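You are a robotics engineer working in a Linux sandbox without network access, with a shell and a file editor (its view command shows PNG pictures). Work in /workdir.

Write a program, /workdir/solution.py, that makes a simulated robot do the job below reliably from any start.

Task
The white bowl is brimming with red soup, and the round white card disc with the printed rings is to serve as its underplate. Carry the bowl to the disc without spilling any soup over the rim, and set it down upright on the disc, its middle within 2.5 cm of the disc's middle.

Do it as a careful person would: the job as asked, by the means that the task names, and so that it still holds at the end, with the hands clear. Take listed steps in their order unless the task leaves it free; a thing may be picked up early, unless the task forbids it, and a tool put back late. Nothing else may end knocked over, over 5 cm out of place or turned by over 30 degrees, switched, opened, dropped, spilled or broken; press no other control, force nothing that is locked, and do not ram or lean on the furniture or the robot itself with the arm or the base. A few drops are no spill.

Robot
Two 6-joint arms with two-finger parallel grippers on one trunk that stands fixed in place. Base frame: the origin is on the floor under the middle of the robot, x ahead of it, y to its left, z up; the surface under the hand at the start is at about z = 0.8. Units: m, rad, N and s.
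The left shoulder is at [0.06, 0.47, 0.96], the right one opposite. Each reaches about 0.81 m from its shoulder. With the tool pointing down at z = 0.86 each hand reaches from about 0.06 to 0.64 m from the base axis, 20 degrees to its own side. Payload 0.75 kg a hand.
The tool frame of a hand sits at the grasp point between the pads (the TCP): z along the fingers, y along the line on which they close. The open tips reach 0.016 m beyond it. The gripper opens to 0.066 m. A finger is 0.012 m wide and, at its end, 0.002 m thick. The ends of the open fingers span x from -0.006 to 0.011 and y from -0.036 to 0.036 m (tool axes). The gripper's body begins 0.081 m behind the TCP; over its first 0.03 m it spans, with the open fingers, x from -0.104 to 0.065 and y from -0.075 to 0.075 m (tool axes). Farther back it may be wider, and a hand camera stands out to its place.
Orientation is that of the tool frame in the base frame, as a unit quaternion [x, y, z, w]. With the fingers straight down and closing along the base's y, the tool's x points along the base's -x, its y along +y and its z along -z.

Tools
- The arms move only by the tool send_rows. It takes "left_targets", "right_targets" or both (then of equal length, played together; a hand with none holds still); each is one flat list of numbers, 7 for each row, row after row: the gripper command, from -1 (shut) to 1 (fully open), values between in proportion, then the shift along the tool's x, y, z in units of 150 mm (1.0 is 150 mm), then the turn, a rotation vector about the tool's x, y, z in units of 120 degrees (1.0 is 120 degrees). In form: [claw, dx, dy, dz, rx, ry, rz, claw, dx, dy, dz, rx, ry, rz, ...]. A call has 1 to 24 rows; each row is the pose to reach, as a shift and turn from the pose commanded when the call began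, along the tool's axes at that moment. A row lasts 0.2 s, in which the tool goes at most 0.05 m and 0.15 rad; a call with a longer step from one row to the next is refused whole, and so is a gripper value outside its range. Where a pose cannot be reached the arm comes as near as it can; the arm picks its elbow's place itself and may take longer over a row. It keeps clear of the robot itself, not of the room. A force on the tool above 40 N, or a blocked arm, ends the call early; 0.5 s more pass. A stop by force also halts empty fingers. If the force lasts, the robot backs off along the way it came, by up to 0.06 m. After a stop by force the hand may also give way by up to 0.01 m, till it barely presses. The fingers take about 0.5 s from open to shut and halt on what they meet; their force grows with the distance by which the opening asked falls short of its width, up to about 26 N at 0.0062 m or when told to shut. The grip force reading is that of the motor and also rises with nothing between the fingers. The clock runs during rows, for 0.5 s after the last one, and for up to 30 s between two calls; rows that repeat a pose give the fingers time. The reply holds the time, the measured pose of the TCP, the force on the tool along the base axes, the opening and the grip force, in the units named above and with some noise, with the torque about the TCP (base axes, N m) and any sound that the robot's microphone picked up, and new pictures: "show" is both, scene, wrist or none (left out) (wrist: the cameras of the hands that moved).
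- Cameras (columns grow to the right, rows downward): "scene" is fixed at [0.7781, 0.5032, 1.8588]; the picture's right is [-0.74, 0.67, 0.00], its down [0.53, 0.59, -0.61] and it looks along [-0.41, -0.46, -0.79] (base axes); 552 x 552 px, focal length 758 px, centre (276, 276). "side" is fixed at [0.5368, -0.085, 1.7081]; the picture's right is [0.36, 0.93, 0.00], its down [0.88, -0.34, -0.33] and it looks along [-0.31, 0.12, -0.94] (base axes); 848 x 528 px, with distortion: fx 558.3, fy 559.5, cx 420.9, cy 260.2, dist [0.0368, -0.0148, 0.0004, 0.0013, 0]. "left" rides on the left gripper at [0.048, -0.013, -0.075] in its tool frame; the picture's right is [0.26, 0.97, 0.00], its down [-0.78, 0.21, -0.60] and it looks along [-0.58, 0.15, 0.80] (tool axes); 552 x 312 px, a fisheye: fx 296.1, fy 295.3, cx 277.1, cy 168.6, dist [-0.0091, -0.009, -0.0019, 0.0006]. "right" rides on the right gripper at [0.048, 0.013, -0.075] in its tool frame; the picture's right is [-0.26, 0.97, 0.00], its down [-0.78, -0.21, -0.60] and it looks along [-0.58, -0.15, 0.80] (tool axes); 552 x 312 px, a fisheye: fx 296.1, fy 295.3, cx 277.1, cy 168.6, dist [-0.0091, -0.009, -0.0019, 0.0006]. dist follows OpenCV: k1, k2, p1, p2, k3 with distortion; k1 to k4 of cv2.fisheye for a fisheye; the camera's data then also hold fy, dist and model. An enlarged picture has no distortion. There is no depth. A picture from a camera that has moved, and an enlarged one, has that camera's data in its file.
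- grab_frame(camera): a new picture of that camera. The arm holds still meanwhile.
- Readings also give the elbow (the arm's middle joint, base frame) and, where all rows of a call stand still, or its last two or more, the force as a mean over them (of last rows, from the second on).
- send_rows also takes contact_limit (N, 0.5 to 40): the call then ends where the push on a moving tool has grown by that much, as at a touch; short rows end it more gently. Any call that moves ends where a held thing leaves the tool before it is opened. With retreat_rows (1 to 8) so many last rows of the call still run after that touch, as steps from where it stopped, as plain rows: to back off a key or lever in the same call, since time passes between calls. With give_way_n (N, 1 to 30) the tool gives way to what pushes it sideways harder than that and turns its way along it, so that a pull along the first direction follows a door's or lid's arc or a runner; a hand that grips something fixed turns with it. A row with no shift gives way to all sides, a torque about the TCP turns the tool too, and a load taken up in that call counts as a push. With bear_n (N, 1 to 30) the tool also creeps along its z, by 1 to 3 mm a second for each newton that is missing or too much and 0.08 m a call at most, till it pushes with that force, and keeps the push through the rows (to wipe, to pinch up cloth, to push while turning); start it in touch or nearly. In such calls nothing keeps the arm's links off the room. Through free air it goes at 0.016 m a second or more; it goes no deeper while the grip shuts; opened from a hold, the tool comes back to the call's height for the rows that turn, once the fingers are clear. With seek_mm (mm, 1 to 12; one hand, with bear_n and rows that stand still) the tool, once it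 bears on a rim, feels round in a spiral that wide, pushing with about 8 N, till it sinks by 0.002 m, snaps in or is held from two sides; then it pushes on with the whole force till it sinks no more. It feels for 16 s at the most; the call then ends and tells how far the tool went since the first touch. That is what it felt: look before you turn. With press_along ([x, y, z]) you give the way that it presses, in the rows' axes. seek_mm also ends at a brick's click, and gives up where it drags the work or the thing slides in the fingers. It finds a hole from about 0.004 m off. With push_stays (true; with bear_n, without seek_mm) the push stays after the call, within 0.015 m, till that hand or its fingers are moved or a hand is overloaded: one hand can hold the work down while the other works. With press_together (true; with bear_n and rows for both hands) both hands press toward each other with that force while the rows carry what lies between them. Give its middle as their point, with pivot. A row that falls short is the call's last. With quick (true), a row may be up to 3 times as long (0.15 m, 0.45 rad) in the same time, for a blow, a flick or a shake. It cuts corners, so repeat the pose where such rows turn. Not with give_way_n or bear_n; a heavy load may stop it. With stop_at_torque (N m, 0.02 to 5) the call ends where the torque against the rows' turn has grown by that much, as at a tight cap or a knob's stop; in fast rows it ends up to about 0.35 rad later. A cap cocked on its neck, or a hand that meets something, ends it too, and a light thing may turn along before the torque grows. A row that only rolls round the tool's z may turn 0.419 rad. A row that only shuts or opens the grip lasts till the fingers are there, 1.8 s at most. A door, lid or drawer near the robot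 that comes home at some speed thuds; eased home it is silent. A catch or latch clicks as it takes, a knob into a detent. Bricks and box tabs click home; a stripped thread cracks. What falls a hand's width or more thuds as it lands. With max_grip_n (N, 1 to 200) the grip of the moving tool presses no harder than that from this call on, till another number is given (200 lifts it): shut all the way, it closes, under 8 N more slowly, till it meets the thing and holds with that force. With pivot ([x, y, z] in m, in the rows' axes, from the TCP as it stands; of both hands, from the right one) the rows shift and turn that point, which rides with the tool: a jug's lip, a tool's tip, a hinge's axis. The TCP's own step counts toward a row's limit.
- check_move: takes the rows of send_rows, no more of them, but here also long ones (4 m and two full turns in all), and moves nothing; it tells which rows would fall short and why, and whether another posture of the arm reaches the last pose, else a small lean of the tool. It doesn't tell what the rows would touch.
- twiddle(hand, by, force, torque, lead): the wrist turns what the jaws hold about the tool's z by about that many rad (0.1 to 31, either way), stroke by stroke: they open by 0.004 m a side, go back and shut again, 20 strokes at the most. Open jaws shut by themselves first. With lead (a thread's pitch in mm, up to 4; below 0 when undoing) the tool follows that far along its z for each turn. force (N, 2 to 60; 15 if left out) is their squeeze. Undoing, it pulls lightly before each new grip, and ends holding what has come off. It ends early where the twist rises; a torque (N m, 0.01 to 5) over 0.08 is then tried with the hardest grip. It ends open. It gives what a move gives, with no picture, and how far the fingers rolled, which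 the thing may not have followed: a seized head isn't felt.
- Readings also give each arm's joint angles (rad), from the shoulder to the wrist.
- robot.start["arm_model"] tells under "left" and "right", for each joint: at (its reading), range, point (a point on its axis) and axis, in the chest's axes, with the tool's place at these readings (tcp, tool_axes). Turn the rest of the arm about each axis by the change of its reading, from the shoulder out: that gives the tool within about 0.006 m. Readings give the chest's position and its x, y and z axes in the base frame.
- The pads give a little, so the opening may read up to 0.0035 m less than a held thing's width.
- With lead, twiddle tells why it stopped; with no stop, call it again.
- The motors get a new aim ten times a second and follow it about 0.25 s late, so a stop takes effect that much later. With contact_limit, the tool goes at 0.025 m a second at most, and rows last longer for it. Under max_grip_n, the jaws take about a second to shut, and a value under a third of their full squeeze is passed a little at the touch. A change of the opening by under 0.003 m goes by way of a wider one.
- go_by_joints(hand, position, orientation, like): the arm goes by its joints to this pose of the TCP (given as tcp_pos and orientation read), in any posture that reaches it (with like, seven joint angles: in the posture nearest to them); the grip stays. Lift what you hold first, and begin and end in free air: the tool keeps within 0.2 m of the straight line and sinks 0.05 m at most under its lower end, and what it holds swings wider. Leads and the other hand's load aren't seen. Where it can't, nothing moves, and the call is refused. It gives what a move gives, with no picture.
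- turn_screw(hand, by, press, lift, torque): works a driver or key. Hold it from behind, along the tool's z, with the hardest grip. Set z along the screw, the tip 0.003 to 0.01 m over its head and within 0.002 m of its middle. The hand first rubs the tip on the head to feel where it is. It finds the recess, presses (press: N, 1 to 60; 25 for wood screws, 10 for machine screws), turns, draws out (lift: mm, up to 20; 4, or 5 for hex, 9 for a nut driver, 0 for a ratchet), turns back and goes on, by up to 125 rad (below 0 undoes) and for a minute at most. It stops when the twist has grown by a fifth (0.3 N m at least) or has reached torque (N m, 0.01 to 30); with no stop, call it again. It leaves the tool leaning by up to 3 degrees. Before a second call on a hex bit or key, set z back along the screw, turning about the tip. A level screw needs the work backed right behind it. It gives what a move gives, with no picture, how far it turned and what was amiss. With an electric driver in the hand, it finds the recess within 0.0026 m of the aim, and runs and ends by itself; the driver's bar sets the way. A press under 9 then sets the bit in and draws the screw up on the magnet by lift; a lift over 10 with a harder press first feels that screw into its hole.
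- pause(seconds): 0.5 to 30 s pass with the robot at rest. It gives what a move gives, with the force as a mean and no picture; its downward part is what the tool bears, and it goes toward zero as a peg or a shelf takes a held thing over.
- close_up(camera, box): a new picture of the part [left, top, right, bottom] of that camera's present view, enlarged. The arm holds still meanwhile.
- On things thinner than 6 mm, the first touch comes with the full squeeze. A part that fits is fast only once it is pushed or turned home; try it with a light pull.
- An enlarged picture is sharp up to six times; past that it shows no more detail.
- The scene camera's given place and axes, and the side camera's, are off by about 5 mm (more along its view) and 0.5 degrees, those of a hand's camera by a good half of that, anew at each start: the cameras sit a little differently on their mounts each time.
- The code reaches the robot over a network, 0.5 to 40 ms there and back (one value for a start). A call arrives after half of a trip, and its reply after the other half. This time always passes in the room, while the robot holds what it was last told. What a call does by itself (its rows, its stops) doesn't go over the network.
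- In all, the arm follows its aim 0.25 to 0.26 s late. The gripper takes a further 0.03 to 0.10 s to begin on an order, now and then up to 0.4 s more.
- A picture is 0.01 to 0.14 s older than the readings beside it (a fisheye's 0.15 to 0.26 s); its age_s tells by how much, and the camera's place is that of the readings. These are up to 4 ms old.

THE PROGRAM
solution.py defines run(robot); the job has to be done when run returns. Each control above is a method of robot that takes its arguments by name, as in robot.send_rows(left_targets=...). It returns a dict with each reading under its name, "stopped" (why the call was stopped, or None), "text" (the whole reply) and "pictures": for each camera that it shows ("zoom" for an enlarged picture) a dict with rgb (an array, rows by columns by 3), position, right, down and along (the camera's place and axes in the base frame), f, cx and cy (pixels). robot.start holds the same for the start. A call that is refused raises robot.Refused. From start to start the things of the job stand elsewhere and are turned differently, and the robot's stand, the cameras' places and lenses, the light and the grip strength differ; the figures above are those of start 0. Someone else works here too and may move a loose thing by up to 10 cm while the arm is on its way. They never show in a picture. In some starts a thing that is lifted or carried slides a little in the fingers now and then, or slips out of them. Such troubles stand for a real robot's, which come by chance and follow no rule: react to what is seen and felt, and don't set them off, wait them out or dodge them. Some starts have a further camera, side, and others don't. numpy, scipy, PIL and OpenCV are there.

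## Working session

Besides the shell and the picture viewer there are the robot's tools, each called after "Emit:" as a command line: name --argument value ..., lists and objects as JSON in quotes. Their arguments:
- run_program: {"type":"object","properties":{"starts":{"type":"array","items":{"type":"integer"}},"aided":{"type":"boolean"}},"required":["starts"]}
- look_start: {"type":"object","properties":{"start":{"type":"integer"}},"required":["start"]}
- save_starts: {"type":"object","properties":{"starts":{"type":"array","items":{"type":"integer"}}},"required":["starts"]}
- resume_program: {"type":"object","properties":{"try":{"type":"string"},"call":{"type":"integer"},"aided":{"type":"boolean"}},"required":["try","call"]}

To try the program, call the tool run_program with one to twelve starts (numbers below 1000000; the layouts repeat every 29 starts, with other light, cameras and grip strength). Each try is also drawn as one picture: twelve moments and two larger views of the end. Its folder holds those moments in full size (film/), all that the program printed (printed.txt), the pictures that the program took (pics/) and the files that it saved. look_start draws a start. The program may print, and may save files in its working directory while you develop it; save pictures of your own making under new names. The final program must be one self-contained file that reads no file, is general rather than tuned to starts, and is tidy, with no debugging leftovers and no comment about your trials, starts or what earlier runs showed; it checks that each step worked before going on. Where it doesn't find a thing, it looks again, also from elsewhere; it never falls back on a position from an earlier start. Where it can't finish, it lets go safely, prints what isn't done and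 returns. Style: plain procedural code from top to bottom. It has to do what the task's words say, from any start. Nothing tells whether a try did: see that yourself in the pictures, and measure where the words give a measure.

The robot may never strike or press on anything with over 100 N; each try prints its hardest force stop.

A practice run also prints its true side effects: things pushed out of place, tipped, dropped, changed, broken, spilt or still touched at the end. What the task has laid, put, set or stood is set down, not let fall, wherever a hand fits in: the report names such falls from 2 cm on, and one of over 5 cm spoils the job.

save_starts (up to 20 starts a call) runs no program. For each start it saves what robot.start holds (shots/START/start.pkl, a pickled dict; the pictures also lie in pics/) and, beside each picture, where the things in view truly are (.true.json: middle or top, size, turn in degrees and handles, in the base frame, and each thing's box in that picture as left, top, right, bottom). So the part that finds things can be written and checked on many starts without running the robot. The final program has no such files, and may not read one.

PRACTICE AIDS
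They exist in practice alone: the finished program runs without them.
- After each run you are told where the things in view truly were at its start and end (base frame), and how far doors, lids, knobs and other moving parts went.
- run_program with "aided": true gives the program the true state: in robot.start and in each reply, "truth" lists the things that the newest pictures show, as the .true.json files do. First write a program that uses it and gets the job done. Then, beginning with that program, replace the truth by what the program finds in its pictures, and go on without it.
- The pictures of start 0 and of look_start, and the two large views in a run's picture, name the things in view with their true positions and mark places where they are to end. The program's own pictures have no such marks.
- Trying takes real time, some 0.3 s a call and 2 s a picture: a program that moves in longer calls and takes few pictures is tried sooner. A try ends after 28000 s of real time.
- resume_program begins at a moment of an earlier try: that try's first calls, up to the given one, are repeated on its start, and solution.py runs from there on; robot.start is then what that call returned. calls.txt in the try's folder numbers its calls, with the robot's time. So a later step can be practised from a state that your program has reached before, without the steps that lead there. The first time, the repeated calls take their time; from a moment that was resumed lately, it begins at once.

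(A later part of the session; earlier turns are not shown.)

View /workdir/v/a.png

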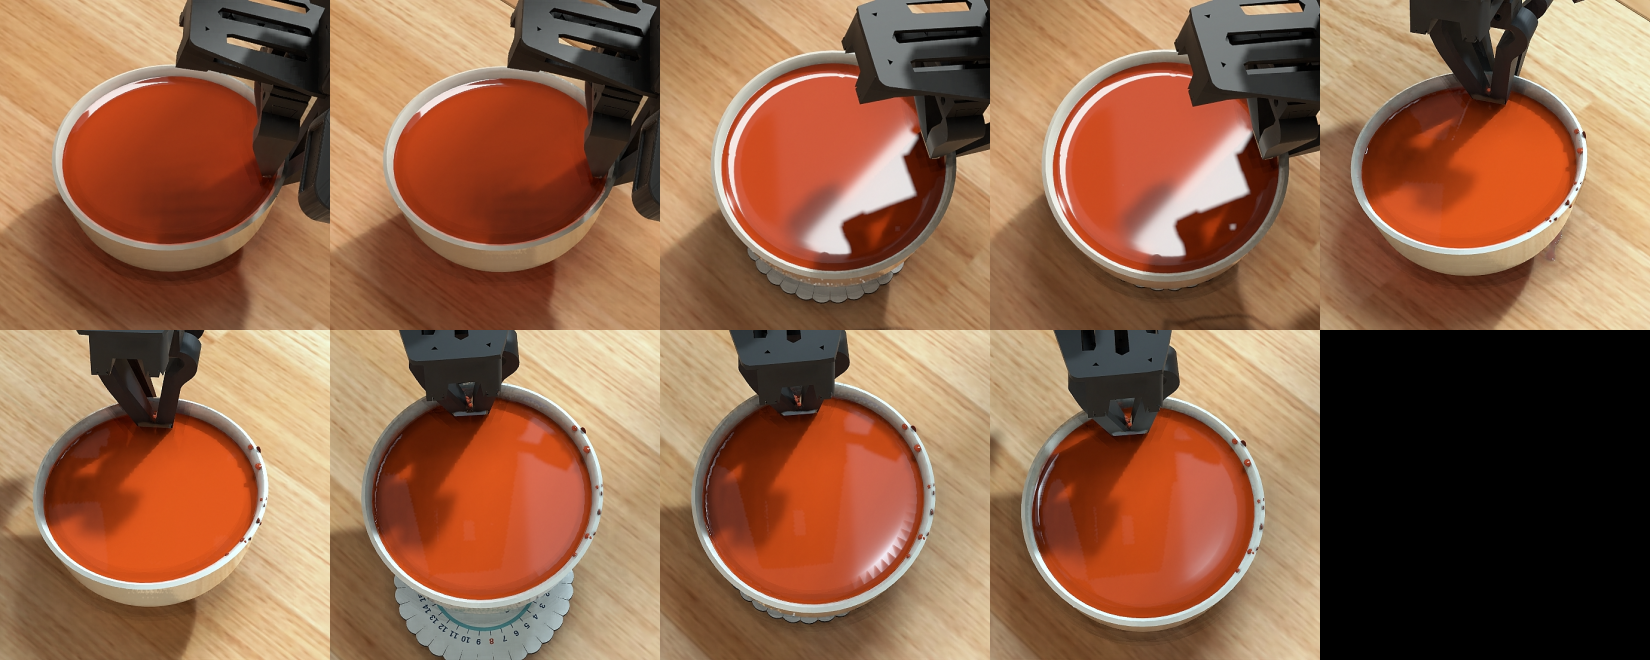

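```bash
cd /workdir && cat main.py
```

```text
"""Carry a brimming bowl of soup to a ringed card disc and set it down on it.

The fixed cameras find bowl and disc. One hand pinches the bowl's wall, carries it
low and slowly, and keeps it level by the soup's edge as its own camera sees it.
Where no one arm reaches both places, the bowl is set down on the way and the
other hand takes it on.
"""
import cv2
import numpy as np
from scipy.ndimage import gaussian_filter1d
from scipy.optimize import least_squares
from scipy.spatial.transform import Rotation

UP = np.array([0.0, 0.0, 1.0])
TABLE = 0.8

# The bowl, the soup and the disc (m).
BOWL_HEIGHT = 0.051
RIM_OUTER = 0.0600
RIM_INNER = 0.0577
RIM_ROUNDING = 0.0011     # the rim is widest this far under its top
WALL_SLOPE = 0.52         # radius lost for each metre down the inside
SOUP_DEPTH = 0.0057       # the soup's edge under the rim
DISC_TOP = TABLE + 0.002

# The pinch on the wall.
FLARE = np.radians(16)    # the wall leans out by this much, and so do the fingers
PINCH_RADIUS = 0.056
PINCH_DEPTH = 0.022       # finger tips under the rim
FLAT_OPENING = 0.00425    # the pads close this far only where they lie flat on the wall
TIP = 0.016               # from the TCP to the finger tips
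WRIST = 0.2               # from the wrist's centre to the TCP

# The arms. Reaches are from the shoulder to the bowl's middle, seen from above.
JOINTS = [0, 1, 3, 4, 5, 6]
SHOULDER, ELBOW = 1, 2
FRICTION = np.radians([0.2, 1.05, 0.35, 0.2, 0.3, 0.3])
SAG = np.radians([0, -0.4, 0, 0, -0.3, 0])
PICK_REACH = 0.668
PLACE_REACH = 0.682
FULL_REACH = 0.695
CARRY_HEIGHT = 0.016

# The table as seen from above.
CELL = 0.002
GRID_X = np.arange(0.12, 0.86, CELL)
GRID_Y = np.arange(-0.56, 0.56, CELL)


# ---------------------------------------------------------------- geometry

def unit(v):
    return np.asarray(v, float) / np.linalg.norm(v)


def turn(vector):
    return Rotation.from_rotvec(vector).as_matrix()


def turn_vector(matrix):
    return Rotation.from_matrix(matrix).as_rotvec()


def between(a, b):
    """Rotation vector that takes the unit vector a to b."""
    axis = np.cross(a, b)
    size = np.linalg.norm(axis)
    return axis * np.arctan2(size, a @ b) / max(size, 1e-12)


def squared_up(matrix):
    left, _, right = np.linalg.svd(matrix)
    return left @ right


def apart(a, b):
    return float(np.hypot(a[0] - b[0], a[1] - b[1]))


def bearing(origin, point):
    return np.arctan2(point[1] - origin[1], point[0] - origin[0])


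# ---------------------------------------------------------------- the arms

def new_hand(robot, side):
    """An arm's model and state. 'lag' is how far each joint trails its command,
    going down in angle (row 0) and going up (row 1)."""
    start = robot.start
    model = start["arm_model"][side]
    axes, origin = np.array(start["chest axes"]).T, np.array(start["chest position"])
    angles = np.array(model["at"])[JOINTS]
    points = np.array(model["point"])[JOINTS] @ axes.T + origin
    rotation = squared_up(axes @ np.array(model["tool_axes"]).T)
    position = axes @ model["tcp"] + origin
    return {
        "robot": robot, "side": side, "sign": 1 if side == "left" else -1,
        "home": (angles, position, rotation), "points": points, "shoulder": points[SHOULDER],
        "axes": np.array([unit(axes @ model["axis"][j]) for j in JOINTS]),
        "range": np.array(model["range"])[JOINTS],
        "angles": angles, "command": angles, "lag": np.array([SAG - FRICTION, SAG + FRICTION]),
        "position": position, "rotation": rotation, "claw": 1.0, "loaded": False, "reply": start,
    }


def forward(hand, angles):
    """Position, rotation and Jacobian of the tool at these joint angles."""
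    home, position, rotation = hand["home"]
    moved, shift, axes, points = np.eye(3), np.zeros(3), [], []
    for axis, point, change in zip(hand["axes"], hand["points"], angles - home):
        axes.append(moved @ axis)
        points.append(moved @ point + shift)
        joint = turn(axis * change)
        shift = shift + moved @ (point - joint @ point)
        moved = moved @ joint
    position = moved @ position + shift
    jacobian = np.vstack([np.cross(axes, position - np.array(points)).T, np.array(axes).T])
    return position, moved @ rotation, jacobian


def inverse(hand, position, rotation, angles):
    """The joint angles next to the given ones that bring the tool nearest to a pose."""
    for _ in range(60):
        at, turned, jacobian = forward(hand, angles)
        error = np.r_[position - at, turn_vector(rotation @ turned.T)]
        if np.abs(error).max() < 1e-6:
            break
        step = np.linalg.solve(jacobian.T @ jacobian + 1e-6 * np.eye(6), jacobian.T @ error)
        angles = np.clip(angles + step * min(1, 0.3 / np.abs(step).max()), *hand["range"].T)
        angles[ELBOW] = max(angles[ELBOW], 0.2)
    return angles


def with_rotation(hand, angles, rotation):
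    """The same place of the wrist, with the tool turned to this rotation."""
    position, turned, _ = forward(hand, angles)
    return inverse(hand, position + WRIST * (rotation - turned)[:, 2], rotation, angles)


def play(hand, commands, claw=None, **options):
    """Send joint commands as rows and read where the arm has got to."""
    side = hand["side"]
    hand["claw"] = hand["claw"] if claw is None else claw
    origin, axes, _ = forward(hand, hand["command"])
    rows = []
    for command in commands:
        position, rotation, _ = forward(hand, command)
        rows += [hand["claw"], *(axes.T @ (position - origin) / 0.15),
                 *(turn_vector(axes.T @ rotation) / np.radians(120))]
    options[side + "_targets"] = [float(value) for value in rows]
    reply = hand["reply"] = hand["robot"].send_rows(**{"show": "none", **options})
    hand["position"] = np.array(reply[side + "_tcp_pos"])
    hand["rotation"] = Rotation.from_quat(reply[side + "_orientation"]).as_matrix()
    hand["angles"] = inverse(hand, hand["position"], hand["rotation"],
                             np.array(reply[side + "_joint angles"])[JOINTS])
    hand["command"] = hand["angles"] if reply["stopped"] else commands[-1]
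    if reply["stopped"]: say("STOPPED", reply["stopped"])  #DEV
    return not reply["stopped"]


def sweep(hand, goal, speed, way=None):
    """Go to joint angles in one smooth stroke, with the joints' friction taken up first.
    'way' makes shoulder and elbow both bear up (-1) or down (+1), moving or not."""
    begin = hand["angles"]
    change = goal - begin
    ways = np.sign(change) * (np.abs(change) > np.radians([0.08, 0.12, 0.12, 0.1, 0.1, 0.1]))
    if way:
        ways[[SHOULDER, ELBOW]] = way
    poses = [forward(hand, begin + share * change) for share in np.linspace(0, 1, 9)]
    length = 8 * max(np.linalg.norm(a[0] - b[0]) for a, b in zip(poses, poses[1:]))
    angle = 8 * max(np.linalg.norm(turn_vector(a[1] @ b[1].T)) for a, b in zip(poses, poses[1:]))
    count = max(4, int(np.ceil(max(length, angle / 3) / speed / 0.2)))
    if count > 21:
        return sweep(hand, begin + change / 2, speed, way) and sweep(hand, goal, speed, way)

    before = hand["command"] - begin
    row, joint = (ways > 0).astype(int), np.arange(6)
    lag = np.where(ways != 0, hand["lag"][row, joint], before)
    commands = [begin + (before + lag) / 2, begin + lag]
    commands += [begin + lag + change * (1 - np.cos(np.pi * i / count)) / 2 for i in range(1, count + 1)]
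    if not play(hand, commands + commands[-1:]):
        return False

    surprise = np.clip((hand["command"] - hand["angles"] - lag) * (ways != 0), -0.02, 0.02)
    hand["lag"][row, joint] += surprise
    hand["lag"][1 - row, joint] += surprise * np.where(joint == SHOULDER, 0.3, 0.6)
    hand["lag"] = np.array([np.minimum(*hand["lag"]), np.maximum(*hand["lag"])])
    return True


def strains(hand, goal):
    """Whether shoulder and elbow would work against each other in a stretched arm.
    Their friction then reads as a force large enough to stop the arm."""
    change = goal - hand["angles"]
    bend = min(goal[ELBOW], hand["angles"][ELBOW])
    return change[SHOULDER] * change[ELBOW] < 0 and bend < np.radians(56 if hand["loaded"] else 42)


def glide(hand, position, rotation, speed):
    """Go to a pose; a stretched arm raises one of its two big joints before it lowers the other."""
    goal = inverse(hand, position, rotation, hand["angles"])
    if not strains(hand, goal):
        return sweep(hand, goal, speed)
    middle = (hand["angles"] + goal) / 2
    halfway = forward(hand, middle)[1]
    middle[[SHOULDER, ELBOW]] = np.minimum(hand["angles"], goal)[[SHOULDER, ELBOW]]
    return sweep(hand, with_rotation(hand, middle, halfway), speed, -1) and sweep(hand, goal, speed, 1)


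def shift_height(hand, rise, rotation, speed):
    """Raise or lower the wrist by the shoulder alone, and turn the tool about the wrist."""
    goal = hand["angles"].copy()
    goal[SHOULDER] -= rise / apart(hand["position"] - WRIST * hand["rotation"][:, 2], hand["shoulder"])
    return sweep(hand, with_rotation(hand, goal, rotation), speed, -np.sign(rise))


def set_opening(hand, opening, rows=1, **options):
    play(hand, [hand["command"]] * rows, claw=min(opening / 0.033 - 1, 1.0), **options)
    return hand["reply"][hand["side"] + "_opening"]


def park(hand):
    """Take the hand up and to its own side, fingers down."""
    down = np.diag([-1.0, 1.0, -1.0])
    if abs(hand["position"][1]) > 0.5:
        glide(hand, np.r_[hand["position"][:2], 1.2], hand["rotation"], 0.12)
    place = np.array([0.33, 0.42 * hand["sign"], 1.1])
    for _ in range(3):
        if np.linalg.norm(hand["position"] - place) > 0.02:
            glide(hand, place, down, 0.13)


# ---------------------------------------------------------------- pictures

def project(picture, points):
    """Pixel places of points given in the base frame."""
    rays = points - picture["position"]
    x, y, z = rays @ picture["right"], rays @ picture["down"], rays @ picture["along"]
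    if picture.get("model") == "fisheye":
        radius = np.hypot(x, y) + 1e-12
        angle = np.minimum(np.arctan2(radius, z), 1.4)
        scale = angle * np.polyval([*picture["dist"][::-1], 1], angle ** 2) / radius
        u, v = x * scale, y * scale
    else:
        u, v = x / np.maximum(z, 1e-3), y / np.maximum(z, 1e-3)
        if picture.get("model"):
            k1, k2, p1, p2, k3 = picture["dist"]
            square = np.minimum(u * u + v * v, 1.5)
            scale = np.polyval([k3, k2, k1, 1], square)
            u, v = (u * scale + 2 * p1 * u * v + p2 * (square + 2 * u * u),
                    v * scale + p1 * (square + 2 * v * v) + 2 * p2 * u * v)
    return np.stack([picture["cx"] + picture["f"] * u,
                     picture["cy"] + picture.get("fy", picture["f"]) * v], -1)


def colours(picture, points):
    """The picture's colours at an array of points; black outside of it."""
    pixels = np.clip(project(picture, points) - 0.5, -9, 9999).astype(np.float32)
    return cv2.remap(picture["rgb"].astype(np.float32), pixels[..., 0], pixels[..., 1], cv2.INTER_LINEAR)


def grab(robot, camera):
    return robot.grab_frame(camera=camera)["pictures"][camera]


def plan_view(picture, height):
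    """A level plane seen from above: where it is redder and where paler than the wood, and
    where it shows at all, neither outside the picture nor behind the dark arms."""
    points = np.stack(np.broadcast_arrays(GRID_X[:, None], GRID_Y[None, :], height), -1)
    rgb = colours(picture, points)
    shown = (rgb.max(2) > 0) & ((points - picture["position"]) @ picture["along"] > 0.02)
    tone = np.log(rgb + 4)
    wood = shown & (tone[..., 0] > tone[..., 2] + 0.1) & (tone[..., 0] < tone[..., 1] + 0.6)
    tone -= np.median(tone[wood], 0) if wood.any() else 10
    red = np.clip((tone[..., 0] - tone[..., 1] - 0.15) / 0.25, 0, 1)
    pale = np.clip((tone[..., 2] - tone[..., 0] - 0.08) / 0.25, 0, 1) * np.clip((tone[..., 1] + 0.8) / 0.3, 0, 1)
    return red, pale, shown & (tone.max(2) > -0.85), points


def ring(values, shown, inner, outer):
    """Mean of the values on a ring round each cell; it fades where little of the ring shows."""
    steps = np.arange(-40, 41) * CELL
    radius = np.hypot(steps[:, None], steps)
    kernel = np.clip((outer - radius) / CELL + 0.5, 0, 1) * np.clip((radius - inner) / CELL + 0.5, 0, 1)
    total, share = (cv2.filter2D(layer.astype(np.float32), -1, kernel / kernel.sum(),
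                                 borderType=cv2.BORDER_CONSTANT) for layer in (values * shown, shown))
    return total / np.maximum(share, 0.6)


def best_place(scores, points):
    """The highest score and the middle of its peak."""
    top = np.unravel_index(scores.argmax(), scores.shape)
    near = np.linalg.norm(points - points[top], axis=2) < 0.007
    weights = np.maximum(scores[near] - 0.85 * scores[top], 0) + 1e-9
    return float(scores[top]), np.average(points[near], 0, weights)


def find_bowl(picture, rim_height=TABLE + BOWL_HEIGHT):
    """Score and place of a red round, or one white with glare, inside a pale ring."""
    red, pale, shown, points = plan_view(picture, rim_height)
    filled = ring(np.maximum(red, 0.6 * pale), shown, -1, 0.050)
    soup_edge = ring(red, shown, 0.042, 0.051) - ring(red, shown, 0.059, 0.068)
    rim = ring(pale, shown, 0.054, 0.061) - 0.7 * ring(pale, shown, 0.068, 0.078)
    some_red = 0.7 + 0.3 * np.minimum(10 * ring(red, shown, -1, 0.056), 1)
    return best_place(filled * (soup_edge + rim) / 2 * some_red, points)


def behind_bowl(picture, points, rim):
    """Which points of the table the bowl with this rim middle hides."""
    eye = picture["position"]
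    hidden = np.zeros(points.shape[:2], bool)
    for drop, radius in ((0, 0.064), (0.012, 0.060), (0.025, 0.055), (0.038, 0.046), (0.049, 0.035)):
        crossing = eye + (points - eye) * (eye[2] - rim[2] + drop) / (eye[2] - points[..., 2:])
        hidden |= np.linalg.norm(crossing[..., :2] - rim[:2], axis=2) < radius
    return hidden


def find_disc(picture, rim=None):
    """Score and place of a pale round of the disc's size with a yellow-ringed hole in it."""
    _, pale, shown, points = plan_view(picture, DISC_TOP)
    if rim is not None:
        shown &= ~behind_bowl(picture, points, rim)
    hole = ring(pale, shown, 0.017, 0.027) - ring(pale, shown, -1, 0.015)
    edge = ring(pale, shown, 0.028, 0.045) - ring(pale, shown, 0.048, 0.060)
    return best_place(np.maximum(hole, 0) * np.maximum(edge, 0) * ring(1 - pale, shown, -1, 0.015), points)


def spokes(normal, count):
    first = unit(np.cross([0, 1.0, 0], normal))
    angles = np.arange(count) * 2 * np.pi / count
    return np.outer(np.cos(angles), first) + np.outer(np.sin(angles), np.cross(normal, first))


def rim_edges(picture, bowl, span):
    """Rays to the red-to-white and the white-to-table edges within a span of where they should be."""
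    centre, normal = bowl["centre"], bowl["normal"]
    ways = spokes(normal, 120)
    eye = picture["position"] - centre
    slant = (ways @ eye - RIM_INNER) / (eye @ normal)
    wall = np.maximum(bowl["depth"] + RIM_INNER * (ways @ bowl["up"]), 0) * (WALL_SLOPE - slant)
    offsets = np.arange(-span - 0.003, span + 0.003, 1e-4)
    row, column = np.arange(len(ways))[:, None], np.arange(len(offsets))
    edges = []
    for inner, radius in ((True, RIM_INNER - np.maximum(wall, 0)),
                          (False, np.maximum(RIM_INNER, RIM_OUTER + RIM_ROUNDING * slant))):
        points = centre + ways[:, None] * (radius[:, None] + offsets)[..., None]
        rgb = colours(picture, points) + 1
        pixels = np.linalg.norm(project(picture, points[:, 0]) - project(picture, points[:, -1]), axis=1)
        gap = np.clip(2 * len(offsets) / np.maximum(pixels, 1), 6, 22).astype(int)[:, None]
        inside = rgb[row, np.maximum(column - gap, 0)]
        outside = rgb[row, np.minimum(column + gap, len(offsets) - 1)]
        pale_in, pale_out = inside[..., 2] / inside[..., 0], outside[..., 2] / outside[..., 0]
        if inner:
            slope = gaussian_filter1d(rgb[..., 1] + rgb[..., 2], 3, axis=1, order=1)
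            fits = (inside[..., 0] > 60) & (inside[..., 1] < 0.68 * inside[..., 0]) & (outside[..., 2] > 60)
            fits &= (pale_out > np.maximum(pale_in + 0.22, 0.55)) & ((wall > 0.0015) | (wall < 0))[:, None]
        else:
            slope = -gaussian_filter1d(rgb[..., 2], 3, axis=1, order=1)
            fits = (inside[..., 2] > 70) & (pale_in > 0.66) & (pale_out < pale_in - 0.1)
            fits &= (outside[..., 0] > 55) & (outside[..., 1] > 0.45 * outside[..., 0])
        fits &= (np.abs(offsets) < span) & (slope >= np.roll(slope, 1, 1)) & (slope >= np.roll(slope, -1, 1))
        strength = slope * fits
        edges.append(points[row[:, 0], strength.argmax(1)][strength.max(1) > 0.3] - picture["position"])
    return edges


def fit_bowl(picture, guess, spread, spans):
    """Fit the bowl to its edges: the rim's 'centre' and 'normal', the soup's 'up' and 'depth'.
    'spread' says how far these four may be from the guess. None if too little of it shows."""
    eye = picture["position"]
    across = spokes(guess["normal"], 4)[:2]

    def bowl_of(x):
        x = x * np.repeat(spread, [3, 2, 2, 1])
        normal = unit(guess["normal"] + x[3:5] @ across)
        up = unit(normal + guess["up"] - guess["normal"] + x[5:7] @ across)
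        return {"centre": guess["centre"] + x[:3], "normal": normal, "up": up, "depth": guess["depth"] + x[7]}

    def meet(rays, bowl, drop, plane):
        """Radius and height, in the bowl's own axes, where the rays meet a plane under the rim."""
        origin = eye - bowl["centre"]
        points = origin - rays * ((origin + drop * bowl["normal"]) @ plane / (rays @ plane))[:, None]
        height = points @ bowl["normal"]
        return np.linalg.norm(points - np.outer(height, bowl["normal"]), axis=1), height

    def misses(x):
        bowl = bowl_of(x)
        normal = bowl["normal"]
        radius, height = meet(inner, bowl, bowl["depth"], bowl["up"])
        soup = np.maximum(radius - WALL_SLOPE * height, meet(inner, bowl, 0, normal)[0]) - RIM_INNER
        rim = np.minimum(meet(outer, bowl, RIM_ROUNDING, normal)[0] - RIM_OUTER,
                         meet(outer, bowl, 0, normal)[0] - RIM_INNER)
        return np.r_[soup, rim]

    def costs(x):
        miss = misses(x) / max(span / 10, 0.0003)
        return np.r_[0.5 * np.sign(miss) * np.sqrt(np.log1p(miss ** 2)), x]

    x = np.zeros(8)
    for span in spans:
        inner, outer = rim_edges(picture, bowl_of(x), span)
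        if len(inner) + len(outer) < 25:
            return None
        x = least_squares(costs, x, max_nfev=25).x
    good = np.abs(misses(x)) < 0.0006
    return {**bowl_of(x), "soup_points": int(good[:len(inner)].sum()), "rim_points": int(good[len(inner):].sum())}


def tilt_of(bowl):
    return np.linalg.norm(between(bowl["normal"], bowl["up"]))
```

```bash
cd /workdir && cat job.py && cat dev.py && cat mk.py && cat ev.py && cat pm.py
```

```text
# ---------------------------------------------------------------- taking hold

def pinch_pose(hand, bowl, swing=0.0):
    """The tool's pose with a finger on either side of the wall, where it faces the hand's shoulder."""
    back = turn(UP * (bearing(bowl["centre"], hand["shoulder"]) + swing))[:, 0]
    along = -np.cos(FLARE) * UP - np.sin(FLARE) * back
    closing = hand["sign"] * (np.cos(FLARE) * back - np.sin(FLARE) * UP)
    level = turn(between(UP, bowl["normal"]))
    position = bowl["centre"] + level @ (PINCH_RADIUS * back + (PINCH_DEPTH - TIP) * along)
    return position, level @ np.stack([np.cross(closing, along), closing, along], 1)


def look_at_standing(hand, bowl):
    """The standing bowl as the hand's camera sees it, or None if it is not near that place."""
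    picture = grab(hand["robot"], hand["side"])
    score, place = find_bowl(picture, bowl["centre"][2])
    if score > 0.3 and apart(place, bowl["centre"]) > 0.05:
        return None
    guesses = [bowl, {**bowl, "centre": place}] if score > 0.3 else [bowl]
    fits = [fit_bowl(picture, guess, (0.02, 0.05, 0.01, 0.0002), (0.016, 0.008, 0.004, 0.002)) for guess in guesses]
    fits = [fit for fit in fits if fit and min(fit["soup_points"], fit["rim_points"]) >= 20]
    say("standing", round(score, 2), place.round(3), [(f["soup_points"], f["rim_points"]) for f in fits])  #DEV
    return max(fits, key=lambda fit: fit["soup_points"] + fit["rim_points"], default=None)


def straddle(hand, place):
    """Bring the open fingers down over the wall, looking on the way. Returns the bowl, or None."""
    bowl = {"centre": place, "normal": UP, "up": UP, "depth": SOUP_DEPTH}
    set_opening(hand, 0.066)
    for height, speed, allowed in ((0.10, 0.13, 0.05), (0.045, 0.05, 0.015), (0, 0.03, 0.01)):
        position, rotation = pinch_pose(hand, bowl)
        if height == 0:
            set_opening(hand, 0.032)
        if not glide(hand, position - height * rotation[:, 2], rotation, speed):
            return None
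        expected, bowl = bowl["centre"], look_at_standing(hand, bowl)
        report("h%.0f" % (height * 1e3), hand, bowl)  #DEV
        if bowl is None or apart(expected, bowl["centre"]) > allowed:
            return None
    for _ in range(3):
        position, rotation = pinch_pose(hand, bowl)
        miss = rotation.T @ (position - hand["position"])
        askew = np.linalg.norm(turn_vector(rotation.T @ hand["rotation"])[:2])
        if np.all(np.abs(miss) < (0.003, 0.0015, 0.002)) and askew < np.radians(1):
            break
        glide(hand, position, rotation, 0.02)
        bowl = look_at_standing(hand, bowl)
        report("fix", hand, bowl)  #DEV
        if bowl is None:
            return None
    return bowl


def squeeze(hand, bowl):
    """Feel along the rim with light pinches for a place where the pads lie flat, and grip there.
    A full grip on a slant would wrench the bowl round. Returns whether it holds firmly."""
    set_opening(hand, 0.014)
    step, swing, felt = np.radians(5), 0.0, {}
    for trial in range(8):
        opening = set_opening(hand, 0, rows=3, max_grip_n=3)
        report("p%.0f" % np.degrees(swing), hand, None)  #DEV
        if opening <= FLAT_OPENING or trial == 7:
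            break
        felt[swing] = opening
        if trial == 1 and opening > felt[0.0]:
            step, swing = -step, 0.0
        target = min(felt, key=felt.get) if trial == 6 else swing + step
        set_opening(hand, 0.014)
        centre = hand["position"] + hand["rotation"] @ pinch_offset(hand)
        round_rim = turn(bowl["normal"] * (target - list(felt)[-1]))
        glide(hand, centre + round_rim @ (hand["position"] - centre), round_rim @ hand["rotation"], 0.02)
        swing = target
    for force in (10, 18, 200):
        opening = set_opening(hand, 0, rows=2, max_grip_n=force)
    report("shut", hand, None)  #DEV
    return 0.002 < opening < 0.007 and hand["reply"][hand["side"] + "_finger_force"] > 14


def pinch_offset(hand):
    """The rim's middle in the tool's axes while the wall is pinched."""
    return np.array([0, -hand["sign"] * PINCH_RADIUS * np.cos(FLARE),
                     PINCH_RADIUS * np.sin(FLARE) + TIP - PINCH_DEPTH])


# ---------------------------------------------------------------- carrying

def in_tool(hand, bowl):
    """Note where the bowl sits in the hand."""
    hand["seat"] = (hand["rotation"].T @ (bowl["centre"] - hand["position"]), hand["rotation"].T @ bowl["normal"])


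def look_at_held(hand, bowl):
    """The held bowl once the soup lies still, or None if it is no longer seen in the fingers."""
    centre, normal = hand["seat"]
    guess = {**bowl, "centre": hand["position"] + hand["rotation"] @ centre, "normal": hand["rotation"] @ normal}
    fit = None
    for _ in range(3):
        play(hand, [hand["command"]] * 2, show="wrist")
        fit = fit_bowl(hand["reply"]["pictures"][hand["side"]], guess, (0.003, 0.02, 0.05, 1e-5), (0.012, 0.005, 0.002))
        if fit and fit["soup_points"] >= 24:
            break
    if fit:
        in_tool(hand, fit)
    return fit


def levelled(hand, bowl):
    """The tool's rotation that brings the rim level with the soup."""
    fix = between(bowl["normal"], bowl["up"])
    size = np.linalg.norm(fix)
    return turn(fix * np.clip(1 - np.radians(0.25) / max(size, 1e-9), 0, 0.85)) @ hand["rotation"]


def nudge(hand, bowl, rise, level=True):
    """Raise or lower the bowl a little, levelling it."""
    rotation = levelled(hand, bowl) if level else hand["rotation"]
    by_turn = ((rotation - hand["rotation"]) @ (hand["seat"][0] + WRIST * UP))[2]
    left = rise - by_turn
    shift_height(hand, left if left * rise > 0 else 1e-5 * np.sign(rise), rotation, 0.008)
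    return look_at_held(hand, bowl)


def lift(hand, bowl, floor):
    hand["loaded"] = True
    for _ in range(16):
        height = bowl["centre"][2] - floor
        if height > CARRY_HEIGHT - 0.003:
            break
        bowl = nudge(hand, bowl, 0.004)
        report("lift", hand, bowl, True)  #DEV
    return bowl


def carry_step(hand, bowl, goal):
    """Move the bowl a short way toward the goal, level and straight ahead of the wrist."""
    centre = bowl["centre"]
    share = 1 / np.ceil(apart(centre, goal) / 0.05)
    level = levelled(hand, bowl)
    while True:
        target = np.r_[(centre + share * (goal - centre))[:2], goal[2]]
        ahead = level @ (hand["seat"][0] + WRIST * UP)
        off_line = (bearing(hand["shoulder"], target) - bearing((0, 0), ahead) + np.pi) % (2 * np.pi) - np.pi
        yaw = turn(UP * np.clip(off_line, -0.17, 0.17))
        rotation = yaw @ level
        position = target - rotation @ hand["seat"][0]
        angles = inverse(hand, position, rotation, hand["angles"])
        if not strains(hand, angles) or abs(angles[ELBOW] - hand["angles"][ELBOW]) < np.radians(6) or share < 0.02:
            break
        share *= 0.8
    glide(hand, position, rotation, 0.025)
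    return look_at_held(hand, {**bowl, "up": yaw @ bowl["up"]})


def set_down(hand, bowl, floor):
    stalls = 0
    for _ in range(16):
        height = bowl["centre"][2] - floor
        before = bowl["centre"][2]
        bowl = nudge(hand, bowl, -0.006 if height > 0.012 else -0.003, level=stalls == 0)
        report("lower", hand, bowl, True)  #DEV
        stalls = stalls + 1 if before - bowl["centre"][2] < 0.001 else 0
        if stalls >= 2 and height < 0.008 or height < -0.008:
            break
    return bowl


def let_go(hand):
    for force in (14, 5):
        set_opening(hand, 0, max_grip_n=force)
    set_opening(hand, 0.012, rows=2)
    report("open", hand, None, True)  #DEV
    set_opening(hand, 0.030)
    hand["loaded"] = False
    hand["lag"] = np.array([SAG - FRICTION, SAG + FRICTION])
    shift_height(hand, 0.04, hand["rotation"], 0.03)
    shift_height(hand, 0.06, hand["rotation"], 0.08)


def run(robot):
    hands = [new_hand(robot, side) for side in ("left", "right")]
    for hand in hands:
        park(hand)
    picture = grab(robot, "scene")
    s1, place = find_bowl(picture)
    s2, disc = find_disc(picture, place)
    say("survey", round(s1, 2), place.round(3), round(s2, 2), disc.round(3))  #DEV
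    hand = min(hands, key=lambda hand: max(apart(place, hand["shoulder"]), apart(disc, hand["shoulder"])))
    bowl = straddle(hand, place)
    report("ref", hand, bowl, True)  #DEV
    floor = bowl["centre"][2]
    goal = np.r_[(disc + bowl["centre"] - place)[:2], floor + CARRY_HEIGHT]
    far = apart(goal, hand["shoulder"])
    goal[:2] = (hand["shoulder"] + (goal - hand["shoulder"]) * min(1, FULL_REACH / far))[:2]
    in_tool(hand, bowl)
    say("firm", squeeze(hand, bowl))
    bowl = look_at_held(hand, bowl)
    report("held", hand, bowl, True)  #DEV
    bowl = lift(hand, bowl, floor)
    for _ in range(25):
        if apart(bowl["centre"], goal) < 0.005:
            break
        bowl = carry_step(hand, bowl, goal)
        report("carry", hand, bowl, True)  #DEV
    bowl = set_down(hand, bowl, floor)
    let_go(hand)
    park(hand)
    for camera in ("scene", "side"): grab(robot, camera)
import pickle
LOG = []
ZOOM = True
def say(*a): print(' '.join(' '.join(map(str,a)).split()),file=open('log.txt','a'))
def report(tag, hand, bowl, zoom=False):
    r=hand['reply'];R=hand['rotation'];n=hand['side'];t=next((t for t in r.get('truth',[]) if t['name']=='bead bowl'),None)
    s=['%-5s'%tag,'t%.0f'%r['clock'],'z%.1f'%(hand['position'][2]*1e3),'el%.0f'%np.degrees(hand['angles'][2]),'lag',np.degrees(hand['command']-hand['angles']).round(1)[[1,2,4]],'F%.0f/%.0f'%(np.linalg.norm(r[n+'_contact_force']),r[n+'_contact_force'][2]),'op%.1f/%.0f'%(r[n+'_opening']*1e3,r[n+'_finger_force'])]
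    if bowl: s+=['| n',bowl['soup_points'],bowl['rim_points'],'tilt',np.degrees(R.T@(bowl['normal']-bowl['up'])).round(1)[:2],'d%.1f'%(bowl['depth']*1e3),'c',(R.T@(bowl['centre']-hand['position'])*1e3).round(1),np.degrees(R.T@bowl['normal']).round(1)[:2],'cz%.1f'%(bowl['centre'][2]*1e3),'up',np.degrees(bowl['up'][:2]).round(1)]
    if t: s+=['|',np.round(np.array(t['centre'])*1e3).astype(int),t['tilt'],t['yaw']]
    say(*s);z={}
    if zoom and ZOOM and t:
        for cam in ('scene',):
            c=hand['robot'].start['pictures'][cam];ce=np.array(t['centre'])+[0,0,.02];uv=project(c,ce);k=c['f']*.085/np.linalg.norm(ce-c['position']);h,w=c['rgb'].shape[:2]
            z[cam]=hand['robot'].close_up(camera=cam,box=[int(max(0,uv[0]-k)),int(max(0,uv[1]-k)),int(min(w,uv[0]+k)),int(min(h,uv[1]+k))])['pictures']['zoom']
    LOG.append((tag,{k:v for k,v in r.items() if k!='text'},bowl and dict(bowl),{k:(v.copy() if isinstance(v,np.ndarray) else v) for k,v in hand.items() if k not in('robot','reply')},z))
    pickle.dump(LOG[-1],open('log.pkl','ab'))
import sys,re
s=open('main.py').read()+open('job.py').read()
if sys.argv[1]=='final': s=''.join(l for l in s.splitlines(True) if '#DEV' not in l)
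else: s+='\n'+open('dev.py').read()+'\n'+'\n'.join(sys.argv[2:])+'\n'
open('solution.py','w').write(s)
import pickle,sys
exec(open('main.py').read())
np.set_printoptions(precision=4,suppress=True,linewidth=170)
def loadlog(d):
    f=open(d+'/log.pkl','rb');L=[]
    while True:
        try: L.append(pickle.load(f))
        except EOFError: return L
def truth(r,name='bead bowl'): return next((t for t in r.get('truth',[]) if t['name']==name),None)
if __name__=='__main__':
  from mont import mont
  ims=[]
  for d in sys.argv[1:]:
    L=loadlog(d);off=None;n0=None
    for i,(tag,r,B,H,z) in enumerate(L):
        if not z: continue
        c=z['scene'];t=truth(r);ce=np.array(t['centre'])+[0,0,.025]
        if off is None: off=find_bowl(c,ce[2])[1]-ce
        f=fit_bowl(c,dict(centre=ce+off,normal=UP,up=UP,depth=.0055),(.005,.04,.04,.0003),(.008,.004,.002))
        s,p=find_bowl(c,ce[2]);R=H['rotation']
        if n0 is None: n0=f['normal']
        print('%-6s'%tag,'n',f['soup_points'],f['rim_points'],'rim',np.degrees(R.T@(f['normal']-n0)).round(1)[:2],'soup',np.degrees(R.T@(f['normal']-f['up'])).round(1)[:2],'| wrist',B and np.degrees(R.T@(B['normal']-B['up'])).round(1)[:2],'| true',t['tilt'],'| fit',((f['centre']-ce)*1e3).round(1),'find %.2f'%s,((p-ce)*1e3).round(1)[:2])
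        if i%5==0: ims.append(c['rgb'][:,:,::-1])
  cv2.imwrite('v/a.png',mont(ims,5,330))
import sys,glob,cv2,os
from mont import mont
d,cam,cols,w=sys.argv[1],sys.argv[2],int(sys.argv[3]),int(sys.argv[4])
fs=sorted(glob.glob(f'{d}/pics/*_{cam}.png'))
if len(sys.argv)>5: fs=[fs[i] for i in eval(sys.argv[5])]
ims=[]
for f in fs:
    im=cv2.imread(f);cv2.putText(im,os.path.basename(f)[:3],(5,25),0,.8,(0,255,255),2);ims.append(im)
cv2.imwrite('v/pm.png',mont(ims,cols,w))
```

```bash
cd /workdir && ls runs runs/013* && for d in runs/013*/ ; do echo $d; ls $d; done; cat runs/013*10*/log.txt | cut -c1-200 | head -30
```

```text
runs:
003_start2
004_start2
005_start2
006_start2
007_start2
008_start2
009_start1
009_start10
009_start4
009_start5
009_start6
009_start7
010_start6
011_start6
012_start6
013_start10
013_start6

runs/013_start10:
calls.txt
film
film.png
log.pkl
log.txt
pics
printed.txt
solution.py

runs/013_start6:
calls.txt
film
film.png
log.pkl
log.txt
pics
printed.txt
solution.py
runs/013_start10/
calls.txt
film
film.png
log.pkl
log.txt
pics
printed.txt
solution.py
runs/013_start6/
calls.txt
film
film.png
log.pkl
log.txt
pics
printed.txt
solution.py
survey 0.83 [ 0.429 -0.234 0.851] 0.93 [ 0.558 -0.01 0.802]
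standing 0.71 [ 0.417 -0.229 0.851] [(63, 64), (62, 64)]
h100 t12 z944.2 el121 lag [ 1. 0.4 -0.6] F8/7 op65.9/0 | n 63 64 tilt [-0. -0.1] d5.7 c [ 5. 46.4 118.8] [ 4.8 17.1] cz843.2 up [-1.8 5.1] | [ 424 -229 826] 0 161.0
standing 0.58 [ 0.422 -0.222 0.843] [(52, 56), (52, 56)]
h45 t15 z880.4 el123 lag [ 0.7 0.5 -0.3] F8/7 op65.9/0 | n 52 56 tilt [ 0.2 -0.1] d5.7 c [ 9.8 58.1 50.9] [ 0.1 15.2] cz845.5 up [-2.3 4.6] | [ 424 -229 826] 0 161.0
standing 0.17 [ 0.42 -0.224 0.845] [(29, 47)]
h0 t19 z840.3 el123 lag [ 0.8 -0.5 -0.1] F13/3 op32.2/0 | n 29 47 tilt [0.1 0.1] d5.5 c [ 6.2 55.2 9.1] [-0.1 15.7] cz845.7 up [-2.7 4.3] | [ 424 -229 826] 0 161.0
standing 0.18 [ 0.419 -0.221 0.846] [(30, 47)]
fix t21 z840.4 el123 lag [ 0.8 -0.5 -0.2] F13/3 op32.2/0 | n 30 47 tilt [0.1 0. ] d5.3 c [ 0.5 54.8 9.1] [ 0.1 15.9] cz846.2 up [-2.7 4.6] | [ 424 -229 826] 0 161.0
ref t21 z840.4 el123 lag [ 0.8 -0.5 -0.2] F13/3 op32.2/0 | n 30 47 tilt [0.1 0. ] d5.3 c [ 0.5 54.8 9.1] [ 0.1 15.9] cz846.2 up [-2.7 4.6] | [ 424 -229 826] 0 161.0
p0 t25 z840.8 el122 lag [ 0.7 -0.1 -0.3] F13/1 op3.7/3 | [ 422 -223 826] 0 169.0
shut t28 z840.8 el122 lag [ 0.7 -0.1 -0.3] F9/4 op3.7/22 | [ 421 -222 826] 0 169.0
firm True
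held t28 z840.7 el122 lag [ 0.6 -0.1 -0.3] F8/4 op3.7/21 | n 35 40 tilt [ 0.6 -0.8] d5.3 c [ 6.6 53.4 9.6] [-0.3 15.3] cz845.2 up [-1.9 3.9] | [ 421 -222 826] 0 169.0
lift t31 z842.1 el122 lag [-1.4 -0.1 -0. ] F12/-12 op3.7/22 | n 42 39 tilt [0.4 0.2] d5.3 c [ 7.1 53.8 9.7] [ 0.3 14.9] cz845.3 up [-2.2 4.4] | [ 417 -223 826] 1 169.0
lift t34 z843.9 el122 lag [-1.7 -0.1 -0. ] F16/-12 op3.7/22 | n 46 40 tilt [-0.2 1. ] d5.3 c [ 7.4 53.8 10.8] [ 0.6 15.4] cz845.7 up [-2.4 4.5] | [ 414 -221 827] 2 170.0
lift t37 z847.3 el122 lag [-1.7 -0.1 -0.5] F15/-12 op3.7/22 | n 45 40 tilt [-0. 0.6] d5.3 c [ 7.3 53.8 10.8] [ 0.6 15.8] cz849.9 up [-2.3 4.6] | [ 416 -220 831] 2 170.0
lift t40 z850.1 el122 lag [-1.9 -0.1 -0.1] F16/-12 op3.7/22 | n 46 40 tilt [0. 0.5] d5.3 c [ 7.6 53.9 10.8] [ 0.6 16. ] cz852.8 up [-2.2 4.7] | [ 416 -221 834] 2 170.0
lift t43 z853.1 el122 lag [-2. -0. -0.7] F16/-15 op3.7/22 | n 46 39 tilt [-0.1 0.7] d5.3 c [ 7.4 54. 10.7] [ 0.5 15.9] cz855.6 up [-2.2 4.7] | [ 415 -221 837] 2 169.0
lift t46 z857.9 el122 lag [-1.9 -0.1 -0.4] F16/-15 op3.7/22 | n 45 39 tilt [-0.1 0.1] d5.3 c [ 7.3 54.2 11.1] [ 0.7 15.9] cz861.0 up [-2.5 4.7] | [ 416 -220 842] 1 170.0
carry t50 z855.9 el113 lag [ 0.3 -0.6 -0.1] F15/-3 op3.7/22 | n 34 40 tilt [-0. -0.4] d5.3 c [ 7.3 53.7 10.5] [ 0.5 16. ] cz859.2 up [-2.3 4.7] | [ 439 -185 841] 1 177.0
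carry t54 z858.2 el103 lag [ 0.3 -0.6 -0.3] F17/-3 op3.7/22 | n 37 40 tilt [-0.2 0.1] d5.3 c [ 7. 53.6 10.8] [ 0.1 15.9] cz860.9 up [-2.5 4.4] | [ 462 -149 843] 1 179.0
carry t58 z859.3 el92 lag [ 0.1 -0.4 -0.4] F19/-3 op3.7/22 | n 36 40 tilt [-0.3 -0.2] d5.3 c [ 7.1 53.6 10.4] [ 0.2 15.9] cz862.4 up [-2.7 4.7] | [ 486 -111 845] 1 -179.0
carry t62 z858.0 el79 lag [ 0.1 -0.8 0.1] F22/-3 op3.7/22 | n 35 33 tilt [-0.5 -0.3] d5.3 c [ 7.1 53.9 10.6] [ 0.4 16.1] cz861.2 up [-3. 5.] | [509 -74 844] 1 -177.0
carry t66 z858.4 el63 lag [-0.1 -0.5 -0.1] F26/-4 op3.7/22 | n 40 32 tilt [-0.6 0. ] d5.3 c [ 7.1 53.9 11. ] [ 0.5 15.9] cz860.7 up [-3.5 5. ] | [531 -36 844] 2 -175.0
carry t69 z859.3 el57 lag [-0.1 -0.6 -0.2] F30/-4 op3.7/22 | n 41 36 tilt [-0.5 0. ] d5.3 c [ 6.9 53.5 10.7] [ 0.4 16. ] cz861.7 up [-3.3 5.1] | [538 -24 845] 1 -174.0
carry t74 z857.0 el52 lag [-0.6 0.8 -1.3] F16/0 op3.7/22 | n 42 35 tilt [-0.3 0.5] d5.3 c [ 7.3 53.7 10.6] [ 0.3 16.2] cz858.8 up [-3.2 5.4] | [541 -16 842] 2 -173.0
carry t80 z860.6 el46 lag [-0.5 0.7 -0.9] F3/1 op3.7/22 | n 35 37 tilt [ 0. -0.] d5.3 c [ 7.3 53.8 10.6] [ 0.3 16.1] cz862.9 up [-3.3 5.3] | [547 -6 846] 1 -172.0
carry t85 z861.9 el41 lag [-0.4 0.9 -0.9] F5/2 op3.7/22 | n 37 38 tilt [-0.1 -0.5] d5.3 c [ 8. 54. 10.6] [ 0.8 16.2] cz864.6 up [-3.8 5.9] | [553 0 848] 1 -172.0
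lower t88 z851.5 el42 lag [-0.6 0.4 -0.6] F22/-2 op3.7/22 | n 44 30 tilt [-0. 0.3] d5.3 c [ 7.5 54.1 10.9] [ 0.4 16.2] cz853.1 up [-3.5 5.6] | [552 -2 836] 1 -172.0
```

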